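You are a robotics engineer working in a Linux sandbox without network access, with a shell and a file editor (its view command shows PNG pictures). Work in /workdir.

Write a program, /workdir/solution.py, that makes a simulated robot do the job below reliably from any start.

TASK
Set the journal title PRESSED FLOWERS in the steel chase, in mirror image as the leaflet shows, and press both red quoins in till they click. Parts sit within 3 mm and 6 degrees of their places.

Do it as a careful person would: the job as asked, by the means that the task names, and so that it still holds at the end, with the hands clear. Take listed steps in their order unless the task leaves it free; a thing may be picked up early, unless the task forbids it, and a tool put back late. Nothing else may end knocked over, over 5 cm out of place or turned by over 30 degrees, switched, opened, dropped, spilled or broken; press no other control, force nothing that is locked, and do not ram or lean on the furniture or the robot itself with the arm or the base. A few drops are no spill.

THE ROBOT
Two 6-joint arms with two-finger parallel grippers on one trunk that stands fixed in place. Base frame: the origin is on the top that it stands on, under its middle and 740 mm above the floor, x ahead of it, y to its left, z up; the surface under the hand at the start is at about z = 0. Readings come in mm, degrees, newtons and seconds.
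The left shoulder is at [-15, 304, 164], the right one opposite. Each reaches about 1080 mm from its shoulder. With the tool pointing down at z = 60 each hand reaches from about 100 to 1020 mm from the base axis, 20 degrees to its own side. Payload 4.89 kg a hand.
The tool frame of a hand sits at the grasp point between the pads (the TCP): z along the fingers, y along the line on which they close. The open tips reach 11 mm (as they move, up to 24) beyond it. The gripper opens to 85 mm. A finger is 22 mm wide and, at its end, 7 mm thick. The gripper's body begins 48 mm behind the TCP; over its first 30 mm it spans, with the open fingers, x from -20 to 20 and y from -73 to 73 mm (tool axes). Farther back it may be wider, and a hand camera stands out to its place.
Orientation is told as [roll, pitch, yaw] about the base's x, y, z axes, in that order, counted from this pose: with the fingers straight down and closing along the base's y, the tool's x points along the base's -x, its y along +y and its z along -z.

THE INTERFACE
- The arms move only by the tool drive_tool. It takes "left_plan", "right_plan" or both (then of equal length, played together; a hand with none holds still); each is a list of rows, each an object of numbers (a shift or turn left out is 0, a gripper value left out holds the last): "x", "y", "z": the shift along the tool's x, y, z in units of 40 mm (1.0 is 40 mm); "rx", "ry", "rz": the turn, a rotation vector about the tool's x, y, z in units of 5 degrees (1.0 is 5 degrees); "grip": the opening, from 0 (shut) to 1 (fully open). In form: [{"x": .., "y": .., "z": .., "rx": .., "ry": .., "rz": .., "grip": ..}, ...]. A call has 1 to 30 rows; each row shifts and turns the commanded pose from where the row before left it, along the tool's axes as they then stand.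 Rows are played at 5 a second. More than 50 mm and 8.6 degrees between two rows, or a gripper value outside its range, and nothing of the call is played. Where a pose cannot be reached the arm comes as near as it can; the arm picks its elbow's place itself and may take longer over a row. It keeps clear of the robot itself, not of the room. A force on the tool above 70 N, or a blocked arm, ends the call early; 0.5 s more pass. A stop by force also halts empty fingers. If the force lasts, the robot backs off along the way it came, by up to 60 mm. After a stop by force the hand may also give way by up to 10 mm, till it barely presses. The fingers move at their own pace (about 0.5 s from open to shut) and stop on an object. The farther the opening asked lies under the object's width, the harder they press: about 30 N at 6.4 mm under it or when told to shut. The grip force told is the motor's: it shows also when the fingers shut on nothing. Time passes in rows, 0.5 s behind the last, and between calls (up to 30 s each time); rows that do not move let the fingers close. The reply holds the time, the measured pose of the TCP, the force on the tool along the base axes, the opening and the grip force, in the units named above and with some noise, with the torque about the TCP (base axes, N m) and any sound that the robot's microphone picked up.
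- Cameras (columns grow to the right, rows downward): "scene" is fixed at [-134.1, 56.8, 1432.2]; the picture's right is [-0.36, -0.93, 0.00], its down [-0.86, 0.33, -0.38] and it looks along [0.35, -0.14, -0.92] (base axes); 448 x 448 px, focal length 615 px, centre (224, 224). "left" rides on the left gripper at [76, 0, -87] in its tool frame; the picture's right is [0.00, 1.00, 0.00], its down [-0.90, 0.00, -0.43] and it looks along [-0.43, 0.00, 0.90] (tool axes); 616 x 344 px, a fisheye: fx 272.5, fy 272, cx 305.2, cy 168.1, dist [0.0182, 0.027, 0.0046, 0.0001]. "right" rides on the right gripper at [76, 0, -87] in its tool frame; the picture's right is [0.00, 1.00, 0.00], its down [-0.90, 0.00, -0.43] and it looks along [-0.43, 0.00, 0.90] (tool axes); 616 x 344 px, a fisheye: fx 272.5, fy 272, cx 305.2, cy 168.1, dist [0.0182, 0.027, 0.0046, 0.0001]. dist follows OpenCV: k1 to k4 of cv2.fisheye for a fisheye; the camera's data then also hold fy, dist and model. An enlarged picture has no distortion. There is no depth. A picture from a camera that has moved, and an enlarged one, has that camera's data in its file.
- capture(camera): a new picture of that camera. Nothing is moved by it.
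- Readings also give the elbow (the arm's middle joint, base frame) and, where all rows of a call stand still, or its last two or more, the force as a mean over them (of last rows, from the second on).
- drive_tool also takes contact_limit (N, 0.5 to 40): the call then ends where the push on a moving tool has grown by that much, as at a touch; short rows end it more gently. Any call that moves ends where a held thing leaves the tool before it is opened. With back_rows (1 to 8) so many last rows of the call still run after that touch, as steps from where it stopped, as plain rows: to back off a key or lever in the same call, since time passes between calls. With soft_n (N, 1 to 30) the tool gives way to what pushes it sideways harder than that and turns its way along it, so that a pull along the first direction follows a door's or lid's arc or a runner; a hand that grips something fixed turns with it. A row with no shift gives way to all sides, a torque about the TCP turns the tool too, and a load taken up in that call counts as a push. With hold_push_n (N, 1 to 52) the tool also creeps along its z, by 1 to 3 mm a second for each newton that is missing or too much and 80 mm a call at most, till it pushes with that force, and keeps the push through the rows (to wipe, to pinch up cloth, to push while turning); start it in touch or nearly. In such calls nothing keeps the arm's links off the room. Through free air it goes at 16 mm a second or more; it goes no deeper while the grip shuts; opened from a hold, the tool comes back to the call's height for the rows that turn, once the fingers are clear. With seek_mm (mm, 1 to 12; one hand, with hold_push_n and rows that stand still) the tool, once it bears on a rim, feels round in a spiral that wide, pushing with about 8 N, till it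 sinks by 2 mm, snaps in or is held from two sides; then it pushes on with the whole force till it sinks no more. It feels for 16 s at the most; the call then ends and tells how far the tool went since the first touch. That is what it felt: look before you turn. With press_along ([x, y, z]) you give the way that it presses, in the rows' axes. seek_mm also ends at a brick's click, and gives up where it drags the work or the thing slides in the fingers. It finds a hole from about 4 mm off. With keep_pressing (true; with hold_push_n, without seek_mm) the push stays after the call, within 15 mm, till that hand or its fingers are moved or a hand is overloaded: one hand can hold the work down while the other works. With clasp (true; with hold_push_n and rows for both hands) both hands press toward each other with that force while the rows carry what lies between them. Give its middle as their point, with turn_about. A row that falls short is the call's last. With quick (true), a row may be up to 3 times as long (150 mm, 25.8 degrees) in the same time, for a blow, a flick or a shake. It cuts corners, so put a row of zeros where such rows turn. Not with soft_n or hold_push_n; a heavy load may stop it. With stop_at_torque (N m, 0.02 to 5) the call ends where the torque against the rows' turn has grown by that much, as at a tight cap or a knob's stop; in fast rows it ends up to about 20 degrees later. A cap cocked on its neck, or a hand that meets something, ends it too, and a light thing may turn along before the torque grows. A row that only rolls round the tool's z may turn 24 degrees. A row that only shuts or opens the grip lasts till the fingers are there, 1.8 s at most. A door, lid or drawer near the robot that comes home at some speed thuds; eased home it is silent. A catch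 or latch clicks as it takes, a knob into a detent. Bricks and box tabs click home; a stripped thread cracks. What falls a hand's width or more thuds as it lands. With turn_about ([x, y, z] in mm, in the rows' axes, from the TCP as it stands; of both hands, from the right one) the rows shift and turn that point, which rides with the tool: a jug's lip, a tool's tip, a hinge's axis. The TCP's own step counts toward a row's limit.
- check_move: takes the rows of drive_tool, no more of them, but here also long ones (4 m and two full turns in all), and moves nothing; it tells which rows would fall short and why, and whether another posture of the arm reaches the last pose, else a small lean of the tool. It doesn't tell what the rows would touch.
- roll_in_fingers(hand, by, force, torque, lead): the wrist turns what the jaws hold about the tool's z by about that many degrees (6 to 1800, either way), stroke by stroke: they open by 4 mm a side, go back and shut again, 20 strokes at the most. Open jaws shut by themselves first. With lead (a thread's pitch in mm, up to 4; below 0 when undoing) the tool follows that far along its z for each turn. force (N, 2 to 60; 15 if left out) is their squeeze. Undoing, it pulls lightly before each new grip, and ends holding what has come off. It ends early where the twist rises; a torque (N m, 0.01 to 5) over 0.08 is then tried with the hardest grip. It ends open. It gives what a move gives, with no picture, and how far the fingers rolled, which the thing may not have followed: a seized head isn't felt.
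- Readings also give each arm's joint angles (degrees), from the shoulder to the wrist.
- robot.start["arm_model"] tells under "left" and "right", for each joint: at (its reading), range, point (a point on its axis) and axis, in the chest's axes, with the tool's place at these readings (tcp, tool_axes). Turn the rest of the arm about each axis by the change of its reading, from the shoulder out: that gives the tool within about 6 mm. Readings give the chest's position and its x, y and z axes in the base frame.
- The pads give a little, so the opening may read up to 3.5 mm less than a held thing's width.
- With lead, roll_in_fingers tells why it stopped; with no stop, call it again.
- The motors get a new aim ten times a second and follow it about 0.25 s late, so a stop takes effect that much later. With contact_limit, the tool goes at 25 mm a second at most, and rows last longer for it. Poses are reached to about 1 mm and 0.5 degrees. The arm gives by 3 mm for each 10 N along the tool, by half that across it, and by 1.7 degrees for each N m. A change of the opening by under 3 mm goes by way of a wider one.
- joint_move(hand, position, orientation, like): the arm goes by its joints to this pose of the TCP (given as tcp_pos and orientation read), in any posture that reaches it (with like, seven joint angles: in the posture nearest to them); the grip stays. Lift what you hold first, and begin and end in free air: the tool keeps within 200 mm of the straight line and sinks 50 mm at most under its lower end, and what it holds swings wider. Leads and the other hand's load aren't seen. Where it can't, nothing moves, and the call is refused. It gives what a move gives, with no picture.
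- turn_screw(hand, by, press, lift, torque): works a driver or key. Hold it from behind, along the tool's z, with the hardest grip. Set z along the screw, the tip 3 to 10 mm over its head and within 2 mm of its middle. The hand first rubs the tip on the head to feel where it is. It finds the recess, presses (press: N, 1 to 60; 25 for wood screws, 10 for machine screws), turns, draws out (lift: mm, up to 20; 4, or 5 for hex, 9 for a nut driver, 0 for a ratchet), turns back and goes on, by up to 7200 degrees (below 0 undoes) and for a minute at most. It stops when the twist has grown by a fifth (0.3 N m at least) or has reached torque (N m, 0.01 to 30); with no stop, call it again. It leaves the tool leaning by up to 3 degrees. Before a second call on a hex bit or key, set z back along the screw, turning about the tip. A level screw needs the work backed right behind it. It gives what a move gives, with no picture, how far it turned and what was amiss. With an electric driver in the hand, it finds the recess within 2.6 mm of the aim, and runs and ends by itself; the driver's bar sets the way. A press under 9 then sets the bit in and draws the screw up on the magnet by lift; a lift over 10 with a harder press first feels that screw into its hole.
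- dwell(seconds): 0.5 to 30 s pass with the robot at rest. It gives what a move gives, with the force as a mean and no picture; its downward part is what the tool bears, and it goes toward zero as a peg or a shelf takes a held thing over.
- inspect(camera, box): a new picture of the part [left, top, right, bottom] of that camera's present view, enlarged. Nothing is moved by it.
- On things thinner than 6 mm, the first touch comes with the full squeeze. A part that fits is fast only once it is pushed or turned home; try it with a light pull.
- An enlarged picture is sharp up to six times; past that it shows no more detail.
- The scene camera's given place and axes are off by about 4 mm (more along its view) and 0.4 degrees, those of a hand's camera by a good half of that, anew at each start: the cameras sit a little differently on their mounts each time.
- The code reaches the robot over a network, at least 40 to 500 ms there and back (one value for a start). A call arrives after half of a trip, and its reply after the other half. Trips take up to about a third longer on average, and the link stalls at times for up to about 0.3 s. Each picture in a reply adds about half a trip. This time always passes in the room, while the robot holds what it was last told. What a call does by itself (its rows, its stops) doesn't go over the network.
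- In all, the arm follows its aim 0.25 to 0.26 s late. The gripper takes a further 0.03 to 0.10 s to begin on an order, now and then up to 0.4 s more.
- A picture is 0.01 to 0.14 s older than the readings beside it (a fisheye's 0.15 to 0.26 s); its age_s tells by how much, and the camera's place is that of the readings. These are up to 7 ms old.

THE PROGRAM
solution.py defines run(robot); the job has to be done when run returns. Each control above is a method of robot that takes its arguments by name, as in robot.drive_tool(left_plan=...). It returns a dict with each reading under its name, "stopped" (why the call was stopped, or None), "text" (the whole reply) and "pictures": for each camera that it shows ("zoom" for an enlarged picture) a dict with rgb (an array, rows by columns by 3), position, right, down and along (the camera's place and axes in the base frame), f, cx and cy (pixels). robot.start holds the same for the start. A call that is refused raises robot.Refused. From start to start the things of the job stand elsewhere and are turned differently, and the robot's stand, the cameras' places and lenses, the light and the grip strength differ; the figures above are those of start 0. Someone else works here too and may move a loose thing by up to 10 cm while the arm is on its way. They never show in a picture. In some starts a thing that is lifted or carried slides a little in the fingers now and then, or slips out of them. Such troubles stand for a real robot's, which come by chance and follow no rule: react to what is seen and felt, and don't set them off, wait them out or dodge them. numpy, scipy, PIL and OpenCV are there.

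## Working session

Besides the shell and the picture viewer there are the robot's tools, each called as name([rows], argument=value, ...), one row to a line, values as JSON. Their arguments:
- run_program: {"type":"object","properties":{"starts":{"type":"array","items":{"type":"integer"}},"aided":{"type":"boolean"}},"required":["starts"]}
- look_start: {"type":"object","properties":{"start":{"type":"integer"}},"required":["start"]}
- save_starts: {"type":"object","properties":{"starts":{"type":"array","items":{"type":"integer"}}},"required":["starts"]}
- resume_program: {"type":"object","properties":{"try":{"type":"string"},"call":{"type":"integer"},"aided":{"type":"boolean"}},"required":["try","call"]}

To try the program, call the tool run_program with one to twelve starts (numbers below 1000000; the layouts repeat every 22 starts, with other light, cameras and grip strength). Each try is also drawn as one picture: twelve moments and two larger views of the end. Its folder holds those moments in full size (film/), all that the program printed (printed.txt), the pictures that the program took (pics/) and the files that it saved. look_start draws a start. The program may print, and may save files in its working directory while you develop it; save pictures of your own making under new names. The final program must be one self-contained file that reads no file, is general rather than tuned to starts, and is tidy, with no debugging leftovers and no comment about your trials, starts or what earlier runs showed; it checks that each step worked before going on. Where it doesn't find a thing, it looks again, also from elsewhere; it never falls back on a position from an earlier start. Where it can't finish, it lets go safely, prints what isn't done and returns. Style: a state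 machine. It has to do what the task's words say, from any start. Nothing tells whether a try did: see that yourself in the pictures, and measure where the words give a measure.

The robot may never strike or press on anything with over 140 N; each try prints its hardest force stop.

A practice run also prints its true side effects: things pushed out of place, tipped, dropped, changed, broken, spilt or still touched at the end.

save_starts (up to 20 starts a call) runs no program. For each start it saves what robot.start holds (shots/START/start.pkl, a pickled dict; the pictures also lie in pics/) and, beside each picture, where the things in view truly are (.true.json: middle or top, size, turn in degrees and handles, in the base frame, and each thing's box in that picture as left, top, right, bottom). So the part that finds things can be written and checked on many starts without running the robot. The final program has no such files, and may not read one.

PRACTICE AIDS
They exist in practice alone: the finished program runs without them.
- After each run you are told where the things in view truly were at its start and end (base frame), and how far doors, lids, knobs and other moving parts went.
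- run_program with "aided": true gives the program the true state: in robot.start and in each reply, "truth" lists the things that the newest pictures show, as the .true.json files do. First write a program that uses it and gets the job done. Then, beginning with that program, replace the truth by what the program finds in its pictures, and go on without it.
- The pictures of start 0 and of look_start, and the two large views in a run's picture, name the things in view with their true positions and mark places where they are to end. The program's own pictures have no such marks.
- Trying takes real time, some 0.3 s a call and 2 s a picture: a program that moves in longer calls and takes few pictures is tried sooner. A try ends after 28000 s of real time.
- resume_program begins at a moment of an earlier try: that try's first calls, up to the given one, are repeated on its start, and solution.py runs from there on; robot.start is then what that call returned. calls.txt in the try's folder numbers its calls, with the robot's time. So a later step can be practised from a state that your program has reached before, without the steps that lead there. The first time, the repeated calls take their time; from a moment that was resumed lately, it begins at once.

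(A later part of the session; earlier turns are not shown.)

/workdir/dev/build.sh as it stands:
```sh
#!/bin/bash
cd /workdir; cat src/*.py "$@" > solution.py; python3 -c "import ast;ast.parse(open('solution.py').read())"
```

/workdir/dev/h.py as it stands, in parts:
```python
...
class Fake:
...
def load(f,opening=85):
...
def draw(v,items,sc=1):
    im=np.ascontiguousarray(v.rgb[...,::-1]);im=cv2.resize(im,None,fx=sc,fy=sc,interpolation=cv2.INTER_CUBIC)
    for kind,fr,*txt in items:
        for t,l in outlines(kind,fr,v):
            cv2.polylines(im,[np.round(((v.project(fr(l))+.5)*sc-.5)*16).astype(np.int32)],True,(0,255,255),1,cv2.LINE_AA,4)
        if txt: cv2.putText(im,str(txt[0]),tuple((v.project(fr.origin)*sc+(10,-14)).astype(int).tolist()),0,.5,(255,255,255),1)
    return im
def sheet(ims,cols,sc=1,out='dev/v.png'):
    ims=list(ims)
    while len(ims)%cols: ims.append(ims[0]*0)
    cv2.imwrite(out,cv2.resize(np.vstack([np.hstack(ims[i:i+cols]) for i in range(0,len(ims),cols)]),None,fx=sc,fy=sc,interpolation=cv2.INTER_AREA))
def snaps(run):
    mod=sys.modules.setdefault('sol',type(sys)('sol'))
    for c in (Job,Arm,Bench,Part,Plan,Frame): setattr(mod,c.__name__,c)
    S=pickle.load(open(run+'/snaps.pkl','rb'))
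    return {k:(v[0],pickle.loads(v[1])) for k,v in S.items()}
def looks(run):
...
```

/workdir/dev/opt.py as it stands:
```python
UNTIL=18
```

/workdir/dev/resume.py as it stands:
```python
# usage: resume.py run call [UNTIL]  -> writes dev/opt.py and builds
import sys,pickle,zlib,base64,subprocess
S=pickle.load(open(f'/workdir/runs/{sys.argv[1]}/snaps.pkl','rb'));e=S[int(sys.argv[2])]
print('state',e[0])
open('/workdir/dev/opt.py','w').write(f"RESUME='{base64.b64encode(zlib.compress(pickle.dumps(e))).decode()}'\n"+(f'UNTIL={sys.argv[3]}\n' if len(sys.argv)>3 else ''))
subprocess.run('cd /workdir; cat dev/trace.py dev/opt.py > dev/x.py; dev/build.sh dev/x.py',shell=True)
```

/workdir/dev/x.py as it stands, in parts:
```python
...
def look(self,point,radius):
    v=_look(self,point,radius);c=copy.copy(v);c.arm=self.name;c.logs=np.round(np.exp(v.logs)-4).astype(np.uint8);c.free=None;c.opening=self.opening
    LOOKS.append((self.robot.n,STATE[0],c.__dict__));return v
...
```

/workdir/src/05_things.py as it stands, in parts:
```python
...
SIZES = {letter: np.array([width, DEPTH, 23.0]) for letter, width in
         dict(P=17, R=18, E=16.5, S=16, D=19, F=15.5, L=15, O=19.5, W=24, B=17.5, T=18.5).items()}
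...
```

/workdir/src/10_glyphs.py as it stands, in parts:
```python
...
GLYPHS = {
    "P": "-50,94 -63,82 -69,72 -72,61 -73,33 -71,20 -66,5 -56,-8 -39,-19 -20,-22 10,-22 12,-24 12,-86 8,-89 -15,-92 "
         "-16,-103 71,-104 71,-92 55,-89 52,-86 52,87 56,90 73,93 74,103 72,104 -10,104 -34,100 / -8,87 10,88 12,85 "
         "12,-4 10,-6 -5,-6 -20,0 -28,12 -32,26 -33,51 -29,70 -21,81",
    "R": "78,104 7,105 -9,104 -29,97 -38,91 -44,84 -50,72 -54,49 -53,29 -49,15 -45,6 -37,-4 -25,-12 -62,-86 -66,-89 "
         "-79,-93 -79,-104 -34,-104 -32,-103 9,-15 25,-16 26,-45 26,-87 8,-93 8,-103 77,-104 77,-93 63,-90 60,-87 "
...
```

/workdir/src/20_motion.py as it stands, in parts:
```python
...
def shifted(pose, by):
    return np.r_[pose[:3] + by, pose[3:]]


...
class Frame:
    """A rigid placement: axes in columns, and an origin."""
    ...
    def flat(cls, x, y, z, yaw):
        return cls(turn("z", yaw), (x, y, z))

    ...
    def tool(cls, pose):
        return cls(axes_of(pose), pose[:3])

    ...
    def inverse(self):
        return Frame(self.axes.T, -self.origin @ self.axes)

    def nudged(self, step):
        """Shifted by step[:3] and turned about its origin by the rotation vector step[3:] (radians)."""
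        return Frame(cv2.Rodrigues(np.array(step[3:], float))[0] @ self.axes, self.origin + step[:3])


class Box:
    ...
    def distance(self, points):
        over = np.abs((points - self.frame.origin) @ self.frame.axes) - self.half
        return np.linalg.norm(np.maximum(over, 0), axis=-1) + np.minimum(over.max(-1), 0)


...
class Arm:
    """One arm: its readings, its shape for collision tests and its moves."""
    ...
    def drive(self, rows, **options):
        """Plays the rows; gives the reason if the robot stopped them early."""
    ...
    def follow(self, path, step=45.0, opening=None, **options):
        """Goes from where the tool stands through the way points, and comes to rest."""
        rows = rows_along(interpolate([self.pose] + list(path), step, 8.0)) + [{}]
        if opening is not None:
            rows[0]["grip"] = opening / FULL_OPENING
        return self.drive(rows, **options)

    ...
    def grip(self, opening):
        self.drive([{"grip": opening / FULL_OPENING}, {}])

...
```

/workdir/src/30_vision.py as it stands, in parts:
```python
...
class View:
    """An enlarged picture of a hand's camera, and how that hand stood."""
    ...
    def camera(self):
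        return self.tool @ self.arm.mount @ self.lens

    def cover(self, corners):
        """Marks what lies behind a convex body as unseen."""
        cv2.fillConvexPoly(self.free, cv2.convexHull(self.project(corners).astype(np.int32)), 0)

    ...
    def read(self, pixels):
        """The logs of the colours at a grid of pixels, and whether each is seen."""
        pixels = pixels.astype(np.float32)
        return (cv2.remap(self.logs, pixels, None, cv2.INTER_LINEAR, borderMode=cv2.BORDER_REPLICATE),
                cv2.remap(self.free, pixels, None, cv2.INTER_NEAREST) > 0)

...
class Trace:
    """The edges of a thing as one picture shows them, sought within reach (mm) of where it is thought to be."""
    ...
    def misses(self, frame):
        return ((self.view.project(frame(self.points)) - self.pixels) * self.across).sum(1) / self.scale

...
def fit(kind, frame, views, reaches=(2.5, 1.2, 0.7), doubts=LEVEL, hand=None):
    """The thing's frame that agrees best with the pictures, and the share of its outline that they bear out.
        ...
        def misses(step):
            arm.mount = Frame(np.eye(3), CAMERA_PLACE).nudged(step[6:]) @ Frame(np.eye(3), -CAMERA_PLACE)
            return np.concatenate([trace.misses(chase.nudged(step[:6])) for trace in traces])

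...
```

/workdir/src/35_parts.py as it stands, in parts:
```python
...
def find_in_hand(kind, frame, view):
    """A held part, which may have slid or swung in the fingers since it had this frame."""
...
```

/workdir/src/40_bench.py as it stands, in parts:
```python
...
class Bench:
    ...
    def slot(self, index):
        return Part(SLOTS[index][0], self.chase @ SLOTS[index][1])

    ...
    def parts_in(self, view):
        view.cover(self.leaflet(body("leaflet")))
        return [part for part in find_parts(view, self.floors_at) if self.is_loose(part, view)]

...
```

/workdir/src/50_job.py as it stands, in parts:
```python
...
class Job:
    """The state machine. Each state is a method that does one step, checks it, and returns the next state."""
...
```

```bash
cd /workdir && cat > dev/exp1.py <<'EOF'

import pickle
def run(robot):
    a=Arm(robot,'left');L=[];cmd=np.zeros(3)
    def go(tag,rows,**k):
        cmd[:]+=sum(np.array([r.get('x',0),r.get('y',0),r.get('z',0)]) for r in rows)*40
        r=robot.drive_tool(left_plan=rows,**k);a.read(r)
        z=robot.inspect(camera='left',box=[205,150,405,170])
        L.append((tag,cmd.copy(),a.pose.copy(),r['left_joint angles'],z['pictures']['zoom'],{k:v for k,v in r.items() if k!='truth' and k!='pictures'},{k:{q:w for q,w in v.items() if q!='rgb'} for k,v in r.get('pictures',{}).items()}))
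    a.follow([np.array([300,0,90,0,0,-100.])])
    go('still',[{},{}])
    for i in range(10): go('y+',[{'y':.25/40},{},{}])
    for i in range(10): go('y-',[{'y':-.25/40},{},{}])
    for i in range(5):
        go('down',[{'z':30/40/12}]*12+[{}],contact_limit=7);go('up',[{'z':-30/40/3}]*3+[{}])
    pickle.dump(L,open('e.pkl','wb'))
EOF
dev/build.sh dev/exp1.py
```

```text
(no output)
```

run_program(starts=[0], aided=true)

```text
start 0: the program ran to its end; ended at 66 s after 63 calls; force stops 0; side effects: none; picture: runs/016_start0/film.png
truly, at the start (base frame, mm): steel chase middle [295.0, -50.0, 7.0], turned 80.0 degrees; letter p block middle [137.0, -2.0, 12.0], turned -50.0 degrees; letter r block middle [264.0, -349.0, 18.0], turned 176.0 degrees; letter e block middle [385.0, 88.0, 12.0], turned -105.0 degrees; letter s block middle [168.0, -106.0, 12.0], turned -3.0 degrees; letter s block middle [127.0, -304.0, 12.0], turned 174.0 degrees; letter e block middle [400.0, -4.0, 12.0], turned 38.0 degrees; letter d block middle [138.0, -55.0, 12.0], turned 43.0 degrees; wide spacer block middle [432.0, -118.0, 10.0], turned -111.0 degrees; letter f block middle [256.0, 85.0, 12.0], turned -56.0 degrees; letter l block middle [88.0, 104.0, 12.0], turned -46.0 degrees; letter o block middle [470.0, 209.0, 12.0], turned 178.0 degrees; letter w block middle [439.0, -263.0, 12.0], turned 173.0 degrees; letter e block middle [261.0, 166.0, 18.0], turned -168.0 degrees; letter r block middle [394.0, 43.0, 12.0], turned -168.0 degrees; letter s block middle [426.0, -166.0, 12.0], turned 52.0 degrees
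truly, at the end (base frame, mm): steel chase middle [295.0, -50.0, 7.0], turned 80.0 degrees; letter p block middle [137.0, -2.0, 12.0], turned -50.0 degrees; letter r block middle [264.0, -349.0, 18.0], turned 176.0 degrees; letter e block middle [385.0, 88.0, 12.0], turned -105.0 degrees; letter s block middle [168.0, -106.0, 12.0], turned -3.0 degrees; letter s block middle [127.0, -304.0, 12.0], turned 174.0 degrees; letter e block middle [400.0, -4.0, 12.0], turned 38.0 degrees; letter d block middle [138.0, -55.0, 12.0], turned 43.0 degrees; wide spacer block middle [432.0, -118.0, 10.0], turned -111.0 degrees; letter f block middle [256.0, 85.0, 12.0], turned -56.0 degrees; letter l block middle [88.0, 104.0, 12.0], turned -46.0 degrees; letter o block middle [470.0, 209.0, 12.0], turned 178.0 degrees; letter w block middle [439.0, -263.0, 12.0], turned 173.0 degrees; letter e block middle [261.0, 166.0, 18.0], turned -168.0 degrees; letter r block middle [394.0, 43.0, 12.0], turned -168.0 degrees; letter s block middle [426.0, -166.0, 12.0], turned 52.0 degrees
```

```bash
cd /workdir && cat > dev/t9.py <<'EOF'
exec(open('/workdir/dev/h.py').read())
L=pickle.load(open('runs/016_start0/e.pkl','rb'))
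a=Fake('left');c=Frame.flat(295.28,-50.16,0,80.2)
print(L[0][6],L[0][5].keys())
for i,(tag,cmd,pose,j,pic,r,_) in enumerate(L):
    a.pose=pose;v=View(pic,a);f,s=fit('chase',c,[v],(4,2,1,1));
    if i==0: f0=f;T0=v.tool;C0=v.camera.origin
    true=v.camera.origin-(f.origin-f0.origin)-C0
    print(f'{tag:5}',cmd,'tcp',T0.inverse()(pose[:3]),'cam',T0.axes.T@(v.camera.origin-C0),'seen',(T0.axes.T@true)[:2],np.array(j)[[0,1,3,4]],f'{s:.2f}')
EOF
python3 dev/t9.py
```

```text
{} dict_keys(['stopped', 'text', 'time', 'left_tcp_pos', 'left_orientation', 'left_ft_force', 'left_mean force', 'left_moment', 'left_opening', 'left_grip_force', 'left_joint angles', 'left_elbow', 'right_tcp_pos', 'right_orientation', 'right_ft_force', 'right_mean force', 'right_moment', 'right_opening', 'right_grip_force', 'right_joint angles', 'right_elbow', "left joints allow a turn about the tool's z of", 'chest position', 'chest axes'])
still [0. 0. 0.] tcp [0. 0. 0.] cam [0. 0. 0.] seen [0. 0.] [ 44.3   9.  120.9 129.9] 0.82
y+    [0.   0.25 0.  ] tcp [ 0.1  -0.02  0.  ] cam [-0.  0. -0.] seen [-0.  0.] [ 44.3   9.  120.9 129.9] 0.82
y+    [0.  0.5 0. ] tcp [0.72 0.07 0.1 ] cam [ 0.9  -0.06  0.  ] seen [0.91 0.21] [ 44.1   8.9 121.  129.9] 0.83
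y+    [0.   0.75 0.  ] tcp [0.72 0.07 0.1 ] cam [ 0.9  -0.06  0.  ] seen [0.9  0.21] [ 44.1   8.9 121.  129.9] 0.84
y+    [0. 1. 0.] tcp [0.72 0.07 0.1 ] cam [ 0.9  -0.06  0.  ] seen [0.92 0.21] [ 44.1   9.  121.  129.9] 0.83
y+    [0.   1.25 0.  ] tcp [0.72 0.07 0.1 ] cam [ 0.9  -0.06  0.  ] seen [0.92 0.21] [ 44.1   9.  121.  129.9] 0.83
y+    [0.  1.5 0. ] tcp [0.72 0.07 0.1 ] cam [ 0.9  -0.06  0.  ] seen [0.9  0.22] [ 44.1   9.  121.  129.9] 0.84
y+    [0.   1.75 0.  ] tcp [0.72 0.07 0.1 ] cam [ 0.9  -0.06  0.  ] seen [0.92 0.21] [ 44.1   9.  121.  129.9] 0.83
y+    [0. 2. 0.] tcp [0.72 0.07 0.1 ] cam [ 0.9  -0.06  0.  ] seen [0.92 0.21] [ 44.1   9.  121.  129.9] 0.83
y+    [0.   2.25 0.  ] tcp [0.72 0.07 0.1 ] cam [ 0.9  -0.06  0.  ] seen [0.93 0.21] [ 44.1   9.  121.  129.9] 0.83
y+    [0.  2.5 0. ] tcp [0.61 1.11 0.4 ] cam [0.63 0.7  0.1 ] seen [0.72 1.18] [ 44.1   9.1 120.9 129.9] 0.86
y-    [0.   2.25 0.  ] tcp [0.61 1.11 0.3 ] cam [0.63 0.7  0.1 ] seen [0.74 1.18] [ 44.1   9.1 120.9 129.9] 0.86
y-    [0. 2. 0.] tcp [ 0.8  -0.04  0.2 ] cam [ 0.9  -0.06  0.2 ] seen [0.89 0.21] [ 44.1   9.  121.  129.9] 0.89
y-    [0.   1.75 0.  ] tcp [ 0.8  -0.04  0.2 ] cam [ 0.9  -0.06  0.2 ] seen [0.91 0.2 ] [ 44.1   9.  121.  129.9] 0.88
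y-    [0.  1.5 0. ] tcp [ 0.8  -0.04  0.2 ] cam [ 0.9  -0.06  0.2 ] seen [0.91 0.2 ] [ 44.1   9.  121.  129.9] 0.89
y-    [0.   1.25 0.  ] tcp [ 0.8  -0.04  0.2 ] cam [ 0.9  -0.06  0.2 ] seen [0.94 0.18] [ 44.1   9.  121.  129.9] 0.89
y-    [0. 1. 0.] tcp [ 0.8  -0.04  0.2 ] cam [ 0.9  -0.06  0.2 ] seen [0.91 0.2 ] [ 44.1   9.  121.  129.9] 0.90
y-    [0.   0.75 0.  ] tcp [ 0.96 -0.89  0.2 ] cam [ 1.  -1.2  0.1] seen [ 1.13 -0.77] [ 44.2   8.9 121.2 129.9] 0.78
y-    [0.  0.5 0. ] tcp [ 0.96 -0.89  0.2 ] cam [ 1.  -1.2  0.1] seen [ 1.14 -0.78] [ 44.2   8.9 121.2 129.9] 0.78
y-    [0.   0.25 0.  ] tcp [ 0.96 -0.89  0.2 ] cam [ 1.  -1.2  0.1] seen [ 1.15 -0.78] [ 44.2   8.9 121.2 129.9] 0.79
y-    [0. 0. 0.] tcp [ 0.96 -0.89  0.2 ] cam [ 1.  -1.2  0.1] seen [ 1.14 -0.79] [ 44.2   8.9 121.2 129.9] 0.79
down  [ 0.  0. 30.] tcp [ 0.88 -1.3  30.5 ] cam [ 1.1  -1.74 30.5 ] seen [ 0.89 -1.14] [ 44.2  12.1 123.1 135.1] 0.95
up    [0. 0. 0.] tcp [ 1.03 -1.61  0.6 ] cam [ 1.15 -2.04  0.7 ] seen [ 1.2  -1.61] [ 44.2   8.8 121.3 130. ] 0.90
down  [ 0.  0. 30.] tcp [ 1.25 -1.47 31.2 ] cam [ 1.3  -1.78 31.3 ] seen [ 1.35 -1.09] [ 44.2  12.2 123.2 135.2] 0.95
up    [0. 0. 0.] tcp [ 0.26 -0.25  1.  ] cam [ 0.3  -0.56  1.1 ] seen [ 0.41 -0.27] [ 44.2   9.1 121.1 130. ] 0.93
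down  [ 0.  0. 30.] tcp [ 1.28 -0.76 30.1 ] cam [ 0.97 -0.8  30.2 ] seen [ 1.05 -0.65] [ 44.2  12.1 123.  135. ] 0.95
up    [0. 0. 0.] tcp [1.19 0.39 0.2 ] cam [1.25 0.18 0.  ] seen [1.3 0.5] [ 44.1   8.9 121.  129.9] 0.83
down  [ 0.  0. 30.] tcp [ 1.16 -1.45 29.6 ] cam [ 1.2  -1.76 29.7 ] seen [ 1.44 -1.26] [ 44.2  12.  123.1 135. ] 0.94
up    [0. 0. 0.] tcp [1.15 0.2  0.1 ] cam [ 1.2  -0.12  0.  ] seen [1.12 0.26] [ 44.1   8.9 121.  129.9] 0.77
down  [ 0.  0. 30.] tcp [ 0.52 -2.15 30.7 ] cam [ 0.25 -2.5  30.4 ] seen [ 0.49 -1.95] [ 44.3  12.1 123.1 135.1] 0.96
up    [0. 0. 0.] tcp [ 0.83 -2.69  0.3 ] cam [ 0.86 -3.1   0.4 ] seen [ 0.83 -2.56] [ 44.3   8.7 121.3 130. ] 0.95
```

```bash
cd /workdir && cat > dev/t7.py <<'EOF'
exec(open('/workdir/dev/h.py').read())
for run in ('runs/014_start0','runs/014_start7'):
  V=looks(run)
  for name in('left','right'):
    W=[v for v in V if v.arm.name==name];L=np.array([v.lens.origin for v in W]);m=L.mean(0);print(run,name,'lens',m,L.std(0))
    A=[v for v in W if v.state=='aim']
    for v in A: v.cover(v.tool(v.job.plan.load));v.l0=v.lens.origin.copy()
    for w in (0,.5,1):
        P=[]
        for v in A:
            v.lens.origin=v.l0*(1-w)+w*m;c,_=fit('chase',v.job.bench.chase,[v],(4,2,1));P.append(np.r_[c.origin[:2],c.yaw,v.tool.yaw>0])
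        P=np.array(P);print('  w',w,[(len(Q),Q[:,:3].mean(0),Q[:,:3].std(0)) for Q in (P[P[:,3]==0],P[P[:,3]==1]) if len(Q)])
EOF
python3 dev/t7.py
```

```text
runs/014_start0 left lens [ 75.72  -0.3  -87.88] [0.5  0.41 0.21]
  w 0 [(7, array([294.96, -50.18,  80.21]), array([0.13, 0.07, 0.01])), (14, array([295.17, -50.32,  80.21]), array([0.12, 0.14, 0.03]))]
  w 0.5 [(7, array([295.35, -49.91,  80.21]), array([0.19, 0.19, 0.01])), (14, array([295.32, -50.1 ,  80.22]), array([0.11, 0.1 , 0.03]))]
  w 1 [(7, array([295.75, -49.65,  80.2 ]), array([0.28, 0.37, 0.02])), (14, array([295.47, -49.87,  80.22]), array([0.19, 0.14, 0.03]))]
runs/014_start0 right lens [ 75.9    0.22 -87.32] [0.38 0.76 0.15]
  w 0 [(13, array([294.83, -49.72,  80.11]), array([0.17, 0.13, 0.05])), (5, array([294.63, -49.92,  80.11]), array([0.14, 0.05, 0.01]))]
  w 0.5 [(13, array([295.12, -49.76,  80.11]), array([0.15, 0.13, 0.04])), (5, array([295.24, -49.84,  80.11]), array([0.07, 0.03, 0.02]))]
  w 1 [(13, array([295.41, -49.8 ,  80.11]), array([0.23, 0.16, 0.05])), (5, array([295.84, -49.75,  80.11]), array([0.08, 0.07, 0.02]))]
runs/014_start7 left lens [ 76.     0.02 -87.55] [0.25 0.27 0.18]
  w 0 [(15, array([299.94,   9.47, -89.85]), array([0.19, 0.19, 0.04]))]
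  w 0.5 [(15, array([300.04,   9.51, -89.85]), array([0.17, 0.1 , 0.04]))]
  w 1 [(15, array([300.14,   9.54, -89.86]), array([0.18, 0.06, 0.04]))]
runs/014_start7 right lens [ 75.76  -0.12 -87.17] [0.46 0.37 0.19]
  w 0 [(3, array([299.82,   9.51, -89.96]), array([0.17, 0.05, 0.06])), (11, array([299.75,   9.46, -89.98]), array([0.07, 0.17, 0.02]))]
  w 0.5 [(3, array([300.01,   9.75, -89.95]), array([0.18, 0.02, 0.06])), (11, array([299.85,   9.74, -89.98]), array([0.11, 0.13, 0.02]))]
  w 1 [(3, array([300.19,  10.  , -89.95]), array([0.22, 0.06, 0.07])), (11, array([299.96,  10.02, -89.98]), array([0.21, 0.16, 0.02]))]
```

```bash
cd /workdir && cat > dev/t7.py <<'EOF'
exec(open('/workdir/dev/h.py').read())
ims=[]
for run in ('runs/014_start0','runs/014_start7'):
  for v in looks(run):
    p=v.job.plan;b=v.job.bench
    if v.state in('carry','verify') and p.part.kind not in GLYPHS and b.filled in(7,15,16):
        if v.state=='carry':
            e=v.tool@p.grip.inverse();h=find_in_hand(p.part.kind,e,v);it=[(h.kind,h.frame,f'{h.support:.2f}')]
        else:
            sl=b.slot(b.filled);f,s=fit(sl.kind,sl.frame,[v]);it=[(sl.kind,f,f'{s:.2f}')];print(run,sl.kind,s,(sl.frame.inverse()@f).origin)
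        ims.append(draw(v,it))
print(len(ims));sheet([ims[i] for i in(0,2,4,9,1,3,5,10)],4,0.7)
EOF
python3 dev/t7.py
```

```text
runs/014_start0 wide spacer 0.5977816424301924 [-0.95 -0.23  0.  ]
runs/014_start0 narrow spacer 0.727022963993392 [-0.76 -0.51  0.  ]
runs/014_start0 quoin 0.43106246485348604 [-0.38  0.15  0.  ]
runs/014_start7 wide spacer 0.533414992917402 [0.41 0.53 0.  ]
runs/014_start7 narrow spacer 0.8474049422171267 [-2.26 -0.47  0.  ]
12
```

View /workdir/dev/v.png

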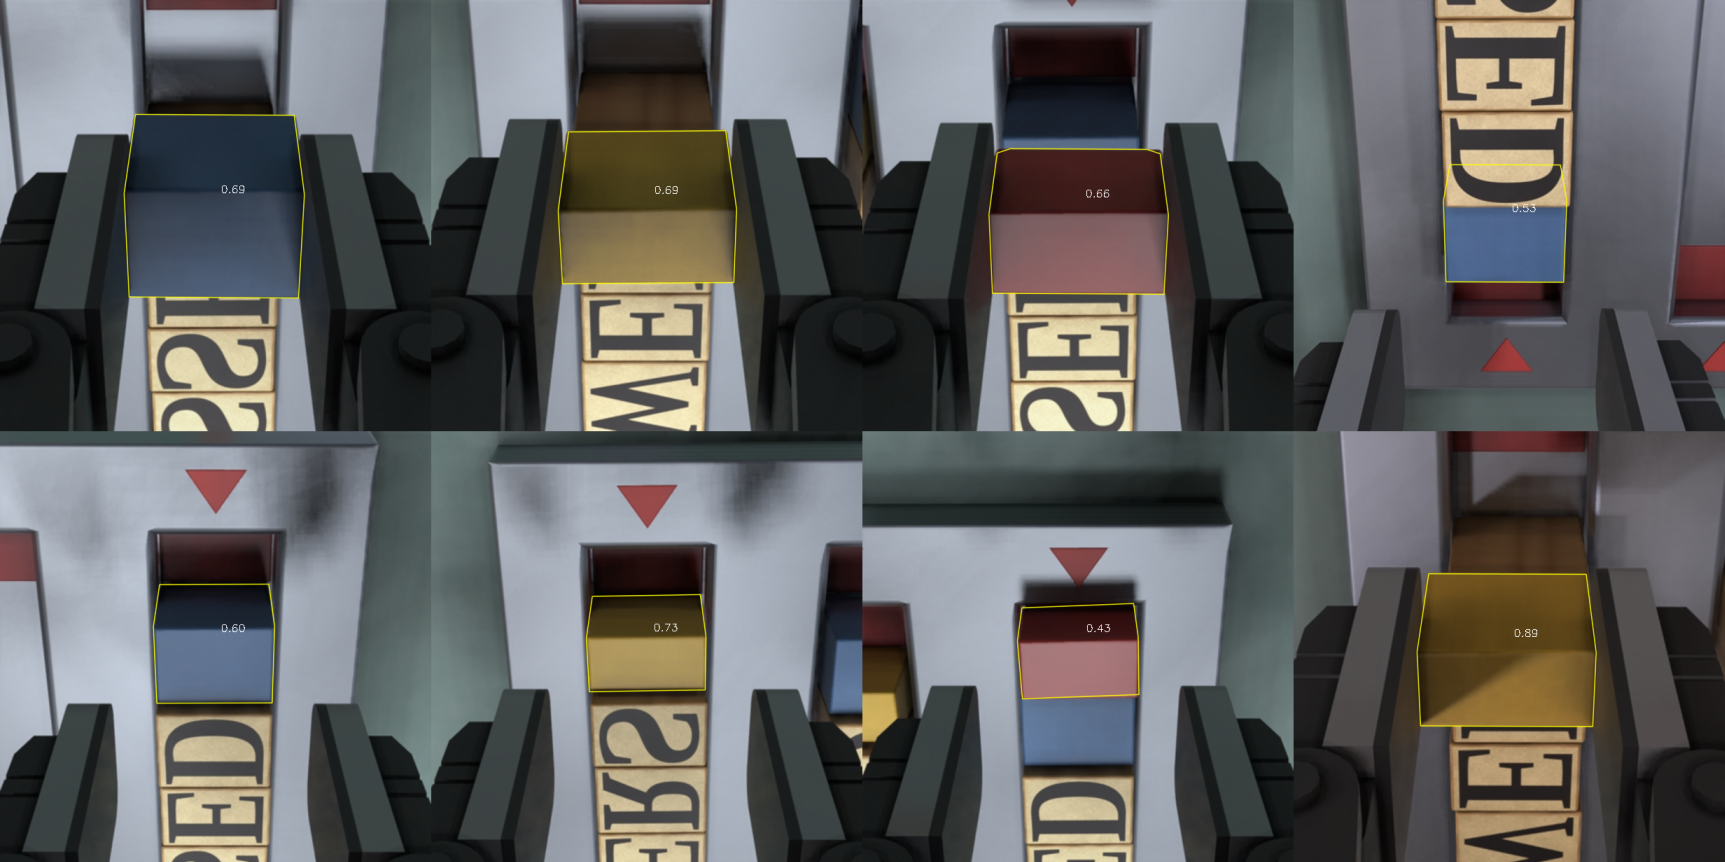

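```bash
cd /workdir && cat > dev/t7.py <<'EOF'
exec(open('/workdir/dev/h.py').read())
from scipy.optimize import least_squares
for run in ('runs/014_start0','runs/014_start7'):
  for v in looks(run):
    p=v.job.plan;b=v.job.bench
    if v.state in('approach','carry') and p.part.kind not in GLYPHS and v.n<(690 if run[-1]=='7' else 900):
        k=p.part.kind
        if v.state=='carry':
            e=v.tool@p.grip.inverse();e=Frame(e.axes,e.origin+.6*Z);f,s=fit(k,e,[v],(3,2,1.2,.7),(3,1,0,0,0,.02),v.tool)
        else:
            q=min(b.parts_in(v),key=lambda q:q.distance(p.part.frame.origin));f=q.frame;s=q.support
        t=Trace(k,f,v,1,held=v.state=='carry');P=t.points.copy()
        def res(x):
            t.points=P*(1+x[3:6]/SIZES[k]*(1,1,0));return np.r_[t.misses(f.nudged(np.r_[x[:2],0,0,0,x[2]])),x[5]]
        r=least_squares(res,np.zeros(6),loss='soft_l1',f_scale=.15)
        print(run[-1],v.state,k,f'{s:.2f} z{f.origin[2]:.1f} dsize',r.x[3:5],f'rms {np.median(abs(r.fun)):.2f}')
EOF
python3 dev/t7.py; python3 - <<'EOF'
import json
t=json.load(open('/workdir/shots/0/pics/000_scene.true.json'))
for e in (t if isinstance(t,list) else t.get('things',t)):
    if 'spacer' in e['name'] or 'quoin' in e['name'] or ' p ' in e['name']: print(e)
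EOF
```

```text
0 approach wide spacer 0.80 z10.0 dsize [-0.2  -0.15] rms 0.08
0 carry wide spacer 0.33 z53.9 dsize [-0.69 -0.62] rms 0.04
0 approach narrow spacer 0.80 z16.0 dsize [-0.37 -0.12] rms 0.04
0 carry narrow spacer 0.33 z53.8 dsize [-0.72 -0.58] rms 0.04
0 approach quoin 0.77 z10.9 dsize [-0.29 -0.23] rms 0.04
0 carry quoin 0.31 z55.0 dsize [-0.77 -0.87] rms 0.07
0 approach quoin 0.79 z10.9 dsize [-0.16 -0.32] rms 0.04
0 carry quoin 0.28 z52.3 dsize [-0.81 -0.88] rms 0.09
7 approach wide spacer 0.75 z10.0 dsize [-0.44 -0.18] rms 0.03
7 carry wide spacer 0.39 z52.5 dsize [-0.85 -0.62] rms 0.12
7 carry wide spacer 0.81 z52.8 dsize [-0.07  0.04] rms 0.04
7 approach wide spacer 0.78 z10.0 dsize [-0.48 -0.12] rms 0.03
7 carry wide spacer 0.46 z53.7 dsize [-0.73 -0.5 ] rms 0.09
7 approach narrow spacer 0.73 z10.0 dsize [-0.51 -0.15] rms 0.02
7 carry narrow spacer 0.37 z52.2 dsize [-0.76 -0.65] rms 0.05
{'name': 'letter p block', 'centre': [137.0, -2.0, 12.0], 'size': [17.0, 24.0, 23.0], 'yaw': -50.0, 'tilt': 0, 'foot_top_z': [0.0, 23.0], 'box': [201, 342, 214, 355]}
{'name': 'wide spacer block', 'centre': [432.0, -118.0, 10.0], 'size': [18.0, 24.0, 20.0], 'yaw': -111.0, 'tilt': 0, 'foot_top_z': [0.0, 20.0], 'box': [206, 216, 214, 228]}
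```

```bash
cd /workdir && python3 dev/resume.py 014_start0 578 && cat dev/opt.py > dev/x.py && cat dev/trace.py >> dev/x.py && cat >> dev/x.py <<'EOF'
def lower(self):
    plan,arm,bench=self.plan,self.arm,self.bench
    def off(): return bench.chase.axes.T@(arm.pose[:3]-plan.put[0][:3])
    for dy,seek,push in ((1.2,2,8),(-1.2,2,8),(2,3,8),(-1.5,3,5),(1,1,8),(0.8,2,8),(-0.8,2,8)):
        pose=shifted(plan.put[0],bench.chase.axes@(-3.5,dy,0))
        arm.follow([shifted(pose,14*Z)],step=5,contact_limit=10)
        arm.follow([shifted(pose,-1.5*Z)],step=2.5,contact_limit=6);o=off();t=self.robot.t
        if o[2]>3.5:
            arm.drive([{},{}],hold_push_n=push,seek_mm=seek)
        print(dy,seek,push,'before',o,'after',off(),'F',arm.force,f'{self.robot.t-t:.1f}s',arm.pose[3:]-pose[3:],[l for l in arm.text.split('\n') if not l.startswith(('left','right','chest','time'))])
        arm.follow([shifted(arm.pose,14*Z)],step=5)
    arm.follow([plan.put[1]])
    e=Frame.tool(arm.pose)@plan.grip.inverse();find_in_hand(plan.part.kind,e,arm.look(e.origin,30))
Job.lower=lower
EOF
dev/build.sh dev/x.py
```

```text
state lower
```

resume_program(try="014_start0", call=578)

```text
start 0: the program ran to its end; ended at 883 s after 26 calls; force stops 0; side effects: type o1 is still touched; picture: runs/017_start0/film.png
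truly, at the start (base frame, mm): steel chase middle [295.0, -50.0, 7.0], turned 80.0 degrees; letter p block middle [137.0, -2.0, 12.0], turned -50.0 degrees; letter r block middle [264.0, -349.0, 18.0], turned 176.0 degrees; letter e block middle [385.0, 88.0, 12.0], turned -105.0 degrees; letter s block middle [168.0, -106.0, 12.0], turned -3.0 degrees; letter s block middle [127.0, -304.0, 12.0], turned 174.0 degrees; letter e block middle [400.0, -4.0, 12.0], turned 38.0 degrees; letter d block middle [138.0, -55.0, 12.0], turned 43.0 degrees; wide spacer block middle [432.0, -118.0, 10.0], turned -111.0 degrees; letter f block middle [256.0, 85.0, 12.0], turned -56.0 degrees; letter l block middle [88.0, 104.0, 12.0], turned -46.0 degrees; letter o block middle [470.0, 209.0, 12.0], turned 178.0 degrees; letter w block middle [439.0, -263.0, 12.0], turned 173.0 degrees; letter e block middle [261.0, 166.0, 18.0], turned -168.0 degrees; letter r block middle [394.0, 43.0, 12.0], turned -168.0 degrees; letter s block middle [426.0, -166.0, 12.0], turned 52.0 degrees
truly, at the end (base frame, mm): steel chase middle [296.0, -49.0, 7.0], turned 80.0 degrees; letter p block middle [283.0, 21.0, 16.0], turned 80.0 degrees; letter r block middle [264.0, -349.0, 18.0], turned 176.0 degrees; letter e block middle [438.0, 37.0, 12.0], turned -106.0 degrees; letter s block middle [274.0, -29.0, 16.0], turned 80.0 degrees; letter s block middle [127.0, -304.0, 12.0], turned 174.0 degrees; letter e block middle [398.0, 8.0, 12.0], turned 27.0 degrees; letter d block middle [265.0, -77.0, 16.0], turned 80.0 degrees; wide spacer block middle [432.0, -118.0, 10.0], turned -111.0 degrees; letter f block middle [256.0, 85.0, 12.0], turned -56.0 degrees; letter l block middle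 [88.0, 104.0, 12.0], turned -46.0 degrees; letter o block middle [324.0, -22.0, 54.0], turned 80.0 degrees; letter w block middle [439.0, -263.0, 12.0], turned 173.0 degrees; letter e block middle [276.0, -13.0, 16.0], turned 80.0 degrees; letter r block middle [279.0, 4.0, 16.0], turned 80.0 degrees; letter s block middle [271.0, -46.0, 16.0], turned 80.0 degrees
he force on the tool changed by as much as w pos [323.3, -25.7, 48.4] F [0.6, 0.4, 0.3] op 24.1 []
      #588 stopped in row 2 (left hand): it sank and bears again, or is held from two  pos [324.0, -24.5, 40.6] F [0.0, 0.0, 0.6] op 24.1 []
2 3 8 before [-4.36  1.46  8.8 ] after [-3.06  0.97  1.  ] F [ 2.23 -0.31  5.47] 3.5s [0.2  0.04 0.21] ['the left tool went since the first touch: [1.0, 1.0, -7.6]', 'stopped in row 2 (left hand): it sank and bears again, or is held from two sides; the commanded pose is now the measured one']
      #591 stopped in row 4 (left hand): the force on the tool changed by as much as w pos [326.8, -25.7, 49.3] F [0.2, 1.0, 0.4] op 24.1 []
      #592 stopped in row 2 (left hand): it sank and bears again, or is held from two  pos [325.0, -24.6, 40.7] F [0.6, -0.1, 1.1] op 24.1 []
-1.5 3 5 before [-3.77 -1.99  9.7 ] after [-2.99 -0.03  1.1 ] F [-1.79  0.29  3.68] 5.1s [ 0.    0.14 -0.09] ['the left tool went since the first touch: [-1.7, 1.0, -8.8]', 'stopped in row 2 (left hand): it sank and bears again, or is held from two sides; the commanded pose is now the measured one']
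      #595 stopped in row 8 (left hand): the force on the tool changed by as much as w pos [325.0, -25.4, 40.4] F [0.6, 0.8, 0.4] op 24.1 []
1 1 8 before [-3.78 -0.17  0.8 ] after [-3.78 -0.17  0.8 ] F [0.6 0.8 0.4] 0.0s [-0.1  -0.36 -0.09] ["stopped in row 8 (left hand): the force on the tool changed by as much as was asked; the commanded pose now lies on the row's line, as far along as the tool got"]
      #598 stopped in row 8 (left hand): the force on the tool changed by as much as w pos [324.6, -25.2, 40.5] F [0.0, -0.7, 1.4] op 24.1 []
0.8 2 8 before [-3.65  0.26  0.9 ] after [-3.65  0.26  0.9 ] F [ 0.  -0.7  1.4] 0.0s [0.2  0.14 0.01] ["stopped in row 8 (left hand): the force on the tool changed by as much as was asked; the commanded pose now lies on the row's line, as far along as the tool got"]
      #601 stopped in row 8 (left hand): the force on the tool changed by as much as w pos [325.0, -26.1, 40.4] F [0.4, -0.6, 0.7] op 24.1 []
-0.8 2 8 before [-4.47 -0.28  0.8 ] after [-4.47 -0.28  0.8 ] F [ 0.4 -0.6  0.7] 0.0s [0.2  0.14 0.01] ["stopped in row 8 (left hand): the force on the tool changed by as much as was asked; the commanded pose now lies on the row's line, as far along as the tool got"]
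      held s0.98 d[-4.77 -0.11  0.07] rot[0.   0.04 0.14]
[10] #578 883s lower off [ 0.46  1.17 39.4 ] F[-0.18  0.48  0.3 ]
END filled 10 pressed 0 real 51s
```

```bash
cd /workdir && cut -c1-330 runs/017_start0/printed.txt | head -9; cat > dev/t7.py <<'EOF'
exec(open('/workdir/dev/h.py').read())
V=[v for v in looks('runs/014_start0') if v.n in(134,144,568)]+looks('runs/017_start0')
sheet([draw(v,[]) for v in V],4,0.7)
EOF
python3 dev/t7.py
```

```text
      #580 stopped in row 7 (left hand): the force on the tool changed by as much as w pos [324.3, -25.0, 40.6] F [0.2, 0.8, 1.5] op 24.1 []
1.2 2 8 before [-3.5   0.59  1.  ] after [-3.5   0.59  1.  ] F [0.2 0.8 1.5] 0.0s [ 0.1  -0.16  0.01] ["stopped in row 7 (left hand): the force on the tool changed by as much as was asked; the commanded pose now lies on the row's line, as far along as the tool got"]
      #583 stopped in row 4 (left hand): the force on the tool changed by as much as w pos [326.8, -24.9, 49.6] F [-0.8, -0.9, 0.0] op 24.1 []
      #584 stopped in row 2 (left hand): it sank and bears again, or is held from two  pos [325.2, -24.2, 40.6] F [-0.6, -0.1, 1.1] op 24.1 []
-1.2 2 8 before [-2.98 -1.85 10.  ] after [-2.56 -0.16  1.  ] F [-2.12  1.17  5.93] 4.3s [-0.1  -0.06  0.51] ['the left tool went since the first touch: [-1.7, 0.8, -8.8]', 'stopped in row 2 (left hand): it sank and bears again, or is held from two sides; the commanded pose is now the measured one']
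      #587 stopped in row 5 (left hand): the force on the tool changed by as much as w pos [323.3, -25.7, 48.4] F [0.6, 0.4, 0.3] op 24.1 []
      #588 stopped in row 2 (left hand): it sank and bears again, or is held from two  pos [324.0, -24.5, 40.6] F [0.0, 0.0, 0.6] op 24.1 []
2 3 8 before [-4.36  1.46  8.8 ] after [-3.06  0.97  1.  ] F [ 2.23 -0.31  5.47] 3.5s [0.2  0.04 0.21] ['the left tool went since the first touch: [1.0, 1.0, -7.6]', 'stopped in row 2 (left hand): it sank and bears again, or is held from two sides; the commanded pose is now the measured one']
      #591 stopped in row 4 (left hand): the force on the tool changed by as much as w pos [326.8, -25.7, 49.3] F [0.2, 1.0, 0.4] op 24.1 []
```

View /workdir/dev/v.png

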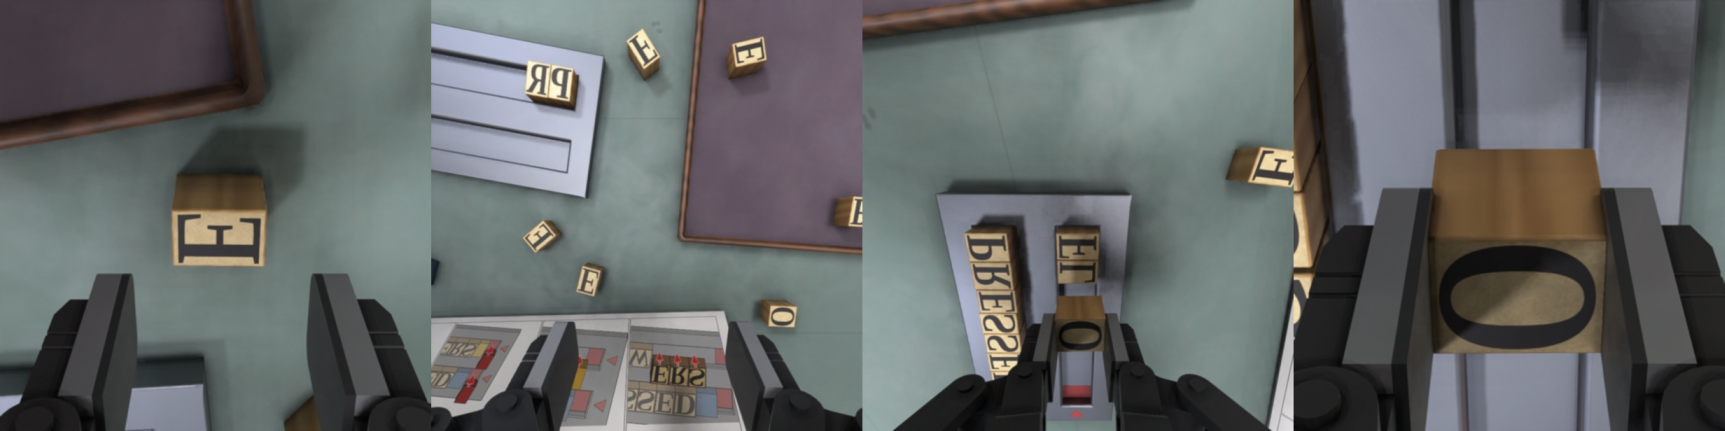

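```bash
cd /workdir && cat > dev/t7.py <<'EOF'
exec(open('/workdir/dev/h.py').read())
S=snaps('runs/014_start0');last=None
for n,(st,job) in sorted(S.items()):
    q=[(p.kind,np.round(p.frame.origin).tolist(),round(p.frame.yaw)) for p in job.bench.loose if p.distance(np.array([400,0]))<22]
    if q!=last: print(n,st,q,job.plan and (job.plan.part.kind,job.plan.part.frame.origin))
    last=q
EOF
python3 dev/t7.py; grep -n -E '^\[(1|2|3|4|5|6|7)\].*(choose|approach|pick)' runs/014_start0/printed.txt | cut -c1-140
```

```text
0 rise [] None
59 approach [('E', [400.0, -4.0, 12.0], 38)] ('P', array([137.01,  -3.2 ,  11.5 ]))
144 approach [('E', [400.0, -5.0, 12.0], 38)] ('E', array([260.52, 165.13,  17.5 ]))
283 pick [('E', [400.0, -3.0, 12.0], 38)] ('E', array([399.51,  -3.45,  11.5 ]))
287 carry [] ('E', array([399.51,  -3.45,  11.5 ]))
23:[1] #99 150s choose R [394.03  43.18  11.5 ] s0.96 left [ 0.  0. 12.] op36.0
24:[1] #99 154s approach R [394.1  42.9  11.5] s0.91 left [ 0.  0. 12.] op36.0
25:[1] #102 162s pick 
39:[2] #131 196s choose E [385.23  86.69  11.5 ] s0.93 left [   0.    0. -105.] op36.0
40:[2] #131 199s approach E [385.02  87.    11.5 ] s0.92 left [   0.    0. -105.] op36.0
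41:[2] #134 208s pick 
44:[2] #144 213s choose E [260.52 165.13  17.5 ] s0.97 left [ 0.  0. 12.] op36.0
45:[2] #144 218s approach E [260.89 165.44  17.5 ] s0.86 left [ 0.  0. 12.] op36.0
46:[2] #147 228s pick 
56:[2] #168 248s choose E [275.54 -16.39  15.5 ] s0.79 left [   0.    0. -100.] op36.0
57:[2] #168 251s approach E [275.56 -16.13  15.5 ] s0.80 left [   0.    0. -100.] op36.0
58:[2] #171 262s pick 
67:[3] #193 281s choose S [ 167.39 -105.92   11.5 ] s0.96 left [   0.    0. -183.] op36.0
68:[3] #193 285s approach S [ 167.02 -106.43   11.5 ] s0.94 left [   0.    0. -183.] op36.0
69:[3] #196 295s pick 
89:[4] #235 337s choose S [ 426.15 -166.52   11.5 ] s0.95 right [   0.    0. -128.] op36.0
90:[4] #235 348s approach S [ 424.91 -166.5    11.5 ] s0.90 right [   0.    0. -128.] op36.0
91:[4] #241 357s pick 
110:[5] #280 399s choose E [399.66  -4.56  11.5 ] s0.94 right [ 0.  0. 38.] op36.0
111:[5] #280 404s approach E [399.51  -3.45  11.5 ] s0.91 right [ 0.  0. 38.] op36.0
112:[5] #283 412s pick 
121:[6] #302 433s choose D [137.3 -55.1  11.5] s0.97 right [  0.  12. -47.] op31.0 via [ 150.  -160.    11.5]
122:[6] #302 438s approach D [137.88 -55.79  11.5 ] s0.85 right [  0.  12. -47.] op31.0 via [ 150.  -160.    11.5]
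123:[6] #305 447s pick 
128:[6] #320 459s choose D [ 150.71 -159.12   11.5 ] s0.88 right [ 0.  0. 60.] op36.0
129:[6] #320 464s approach D [ 150.79 -158.79   11.5 ] s0.96 right [ 0.  0. 60.] op36.0
130:[6] #323 471s pick 
139:[7] #342 491s choose wide spacer [ 430.94 -118.46   10.  ] s0.63 right [ 0.  0. 70.] op36.0
140:[7] #342 495s approach wide spacer [ 431.4  -118.01   10.  ] s0.80 right [ 0.  0. 69.] op36.0
141:[7] #346 504s pick 
```

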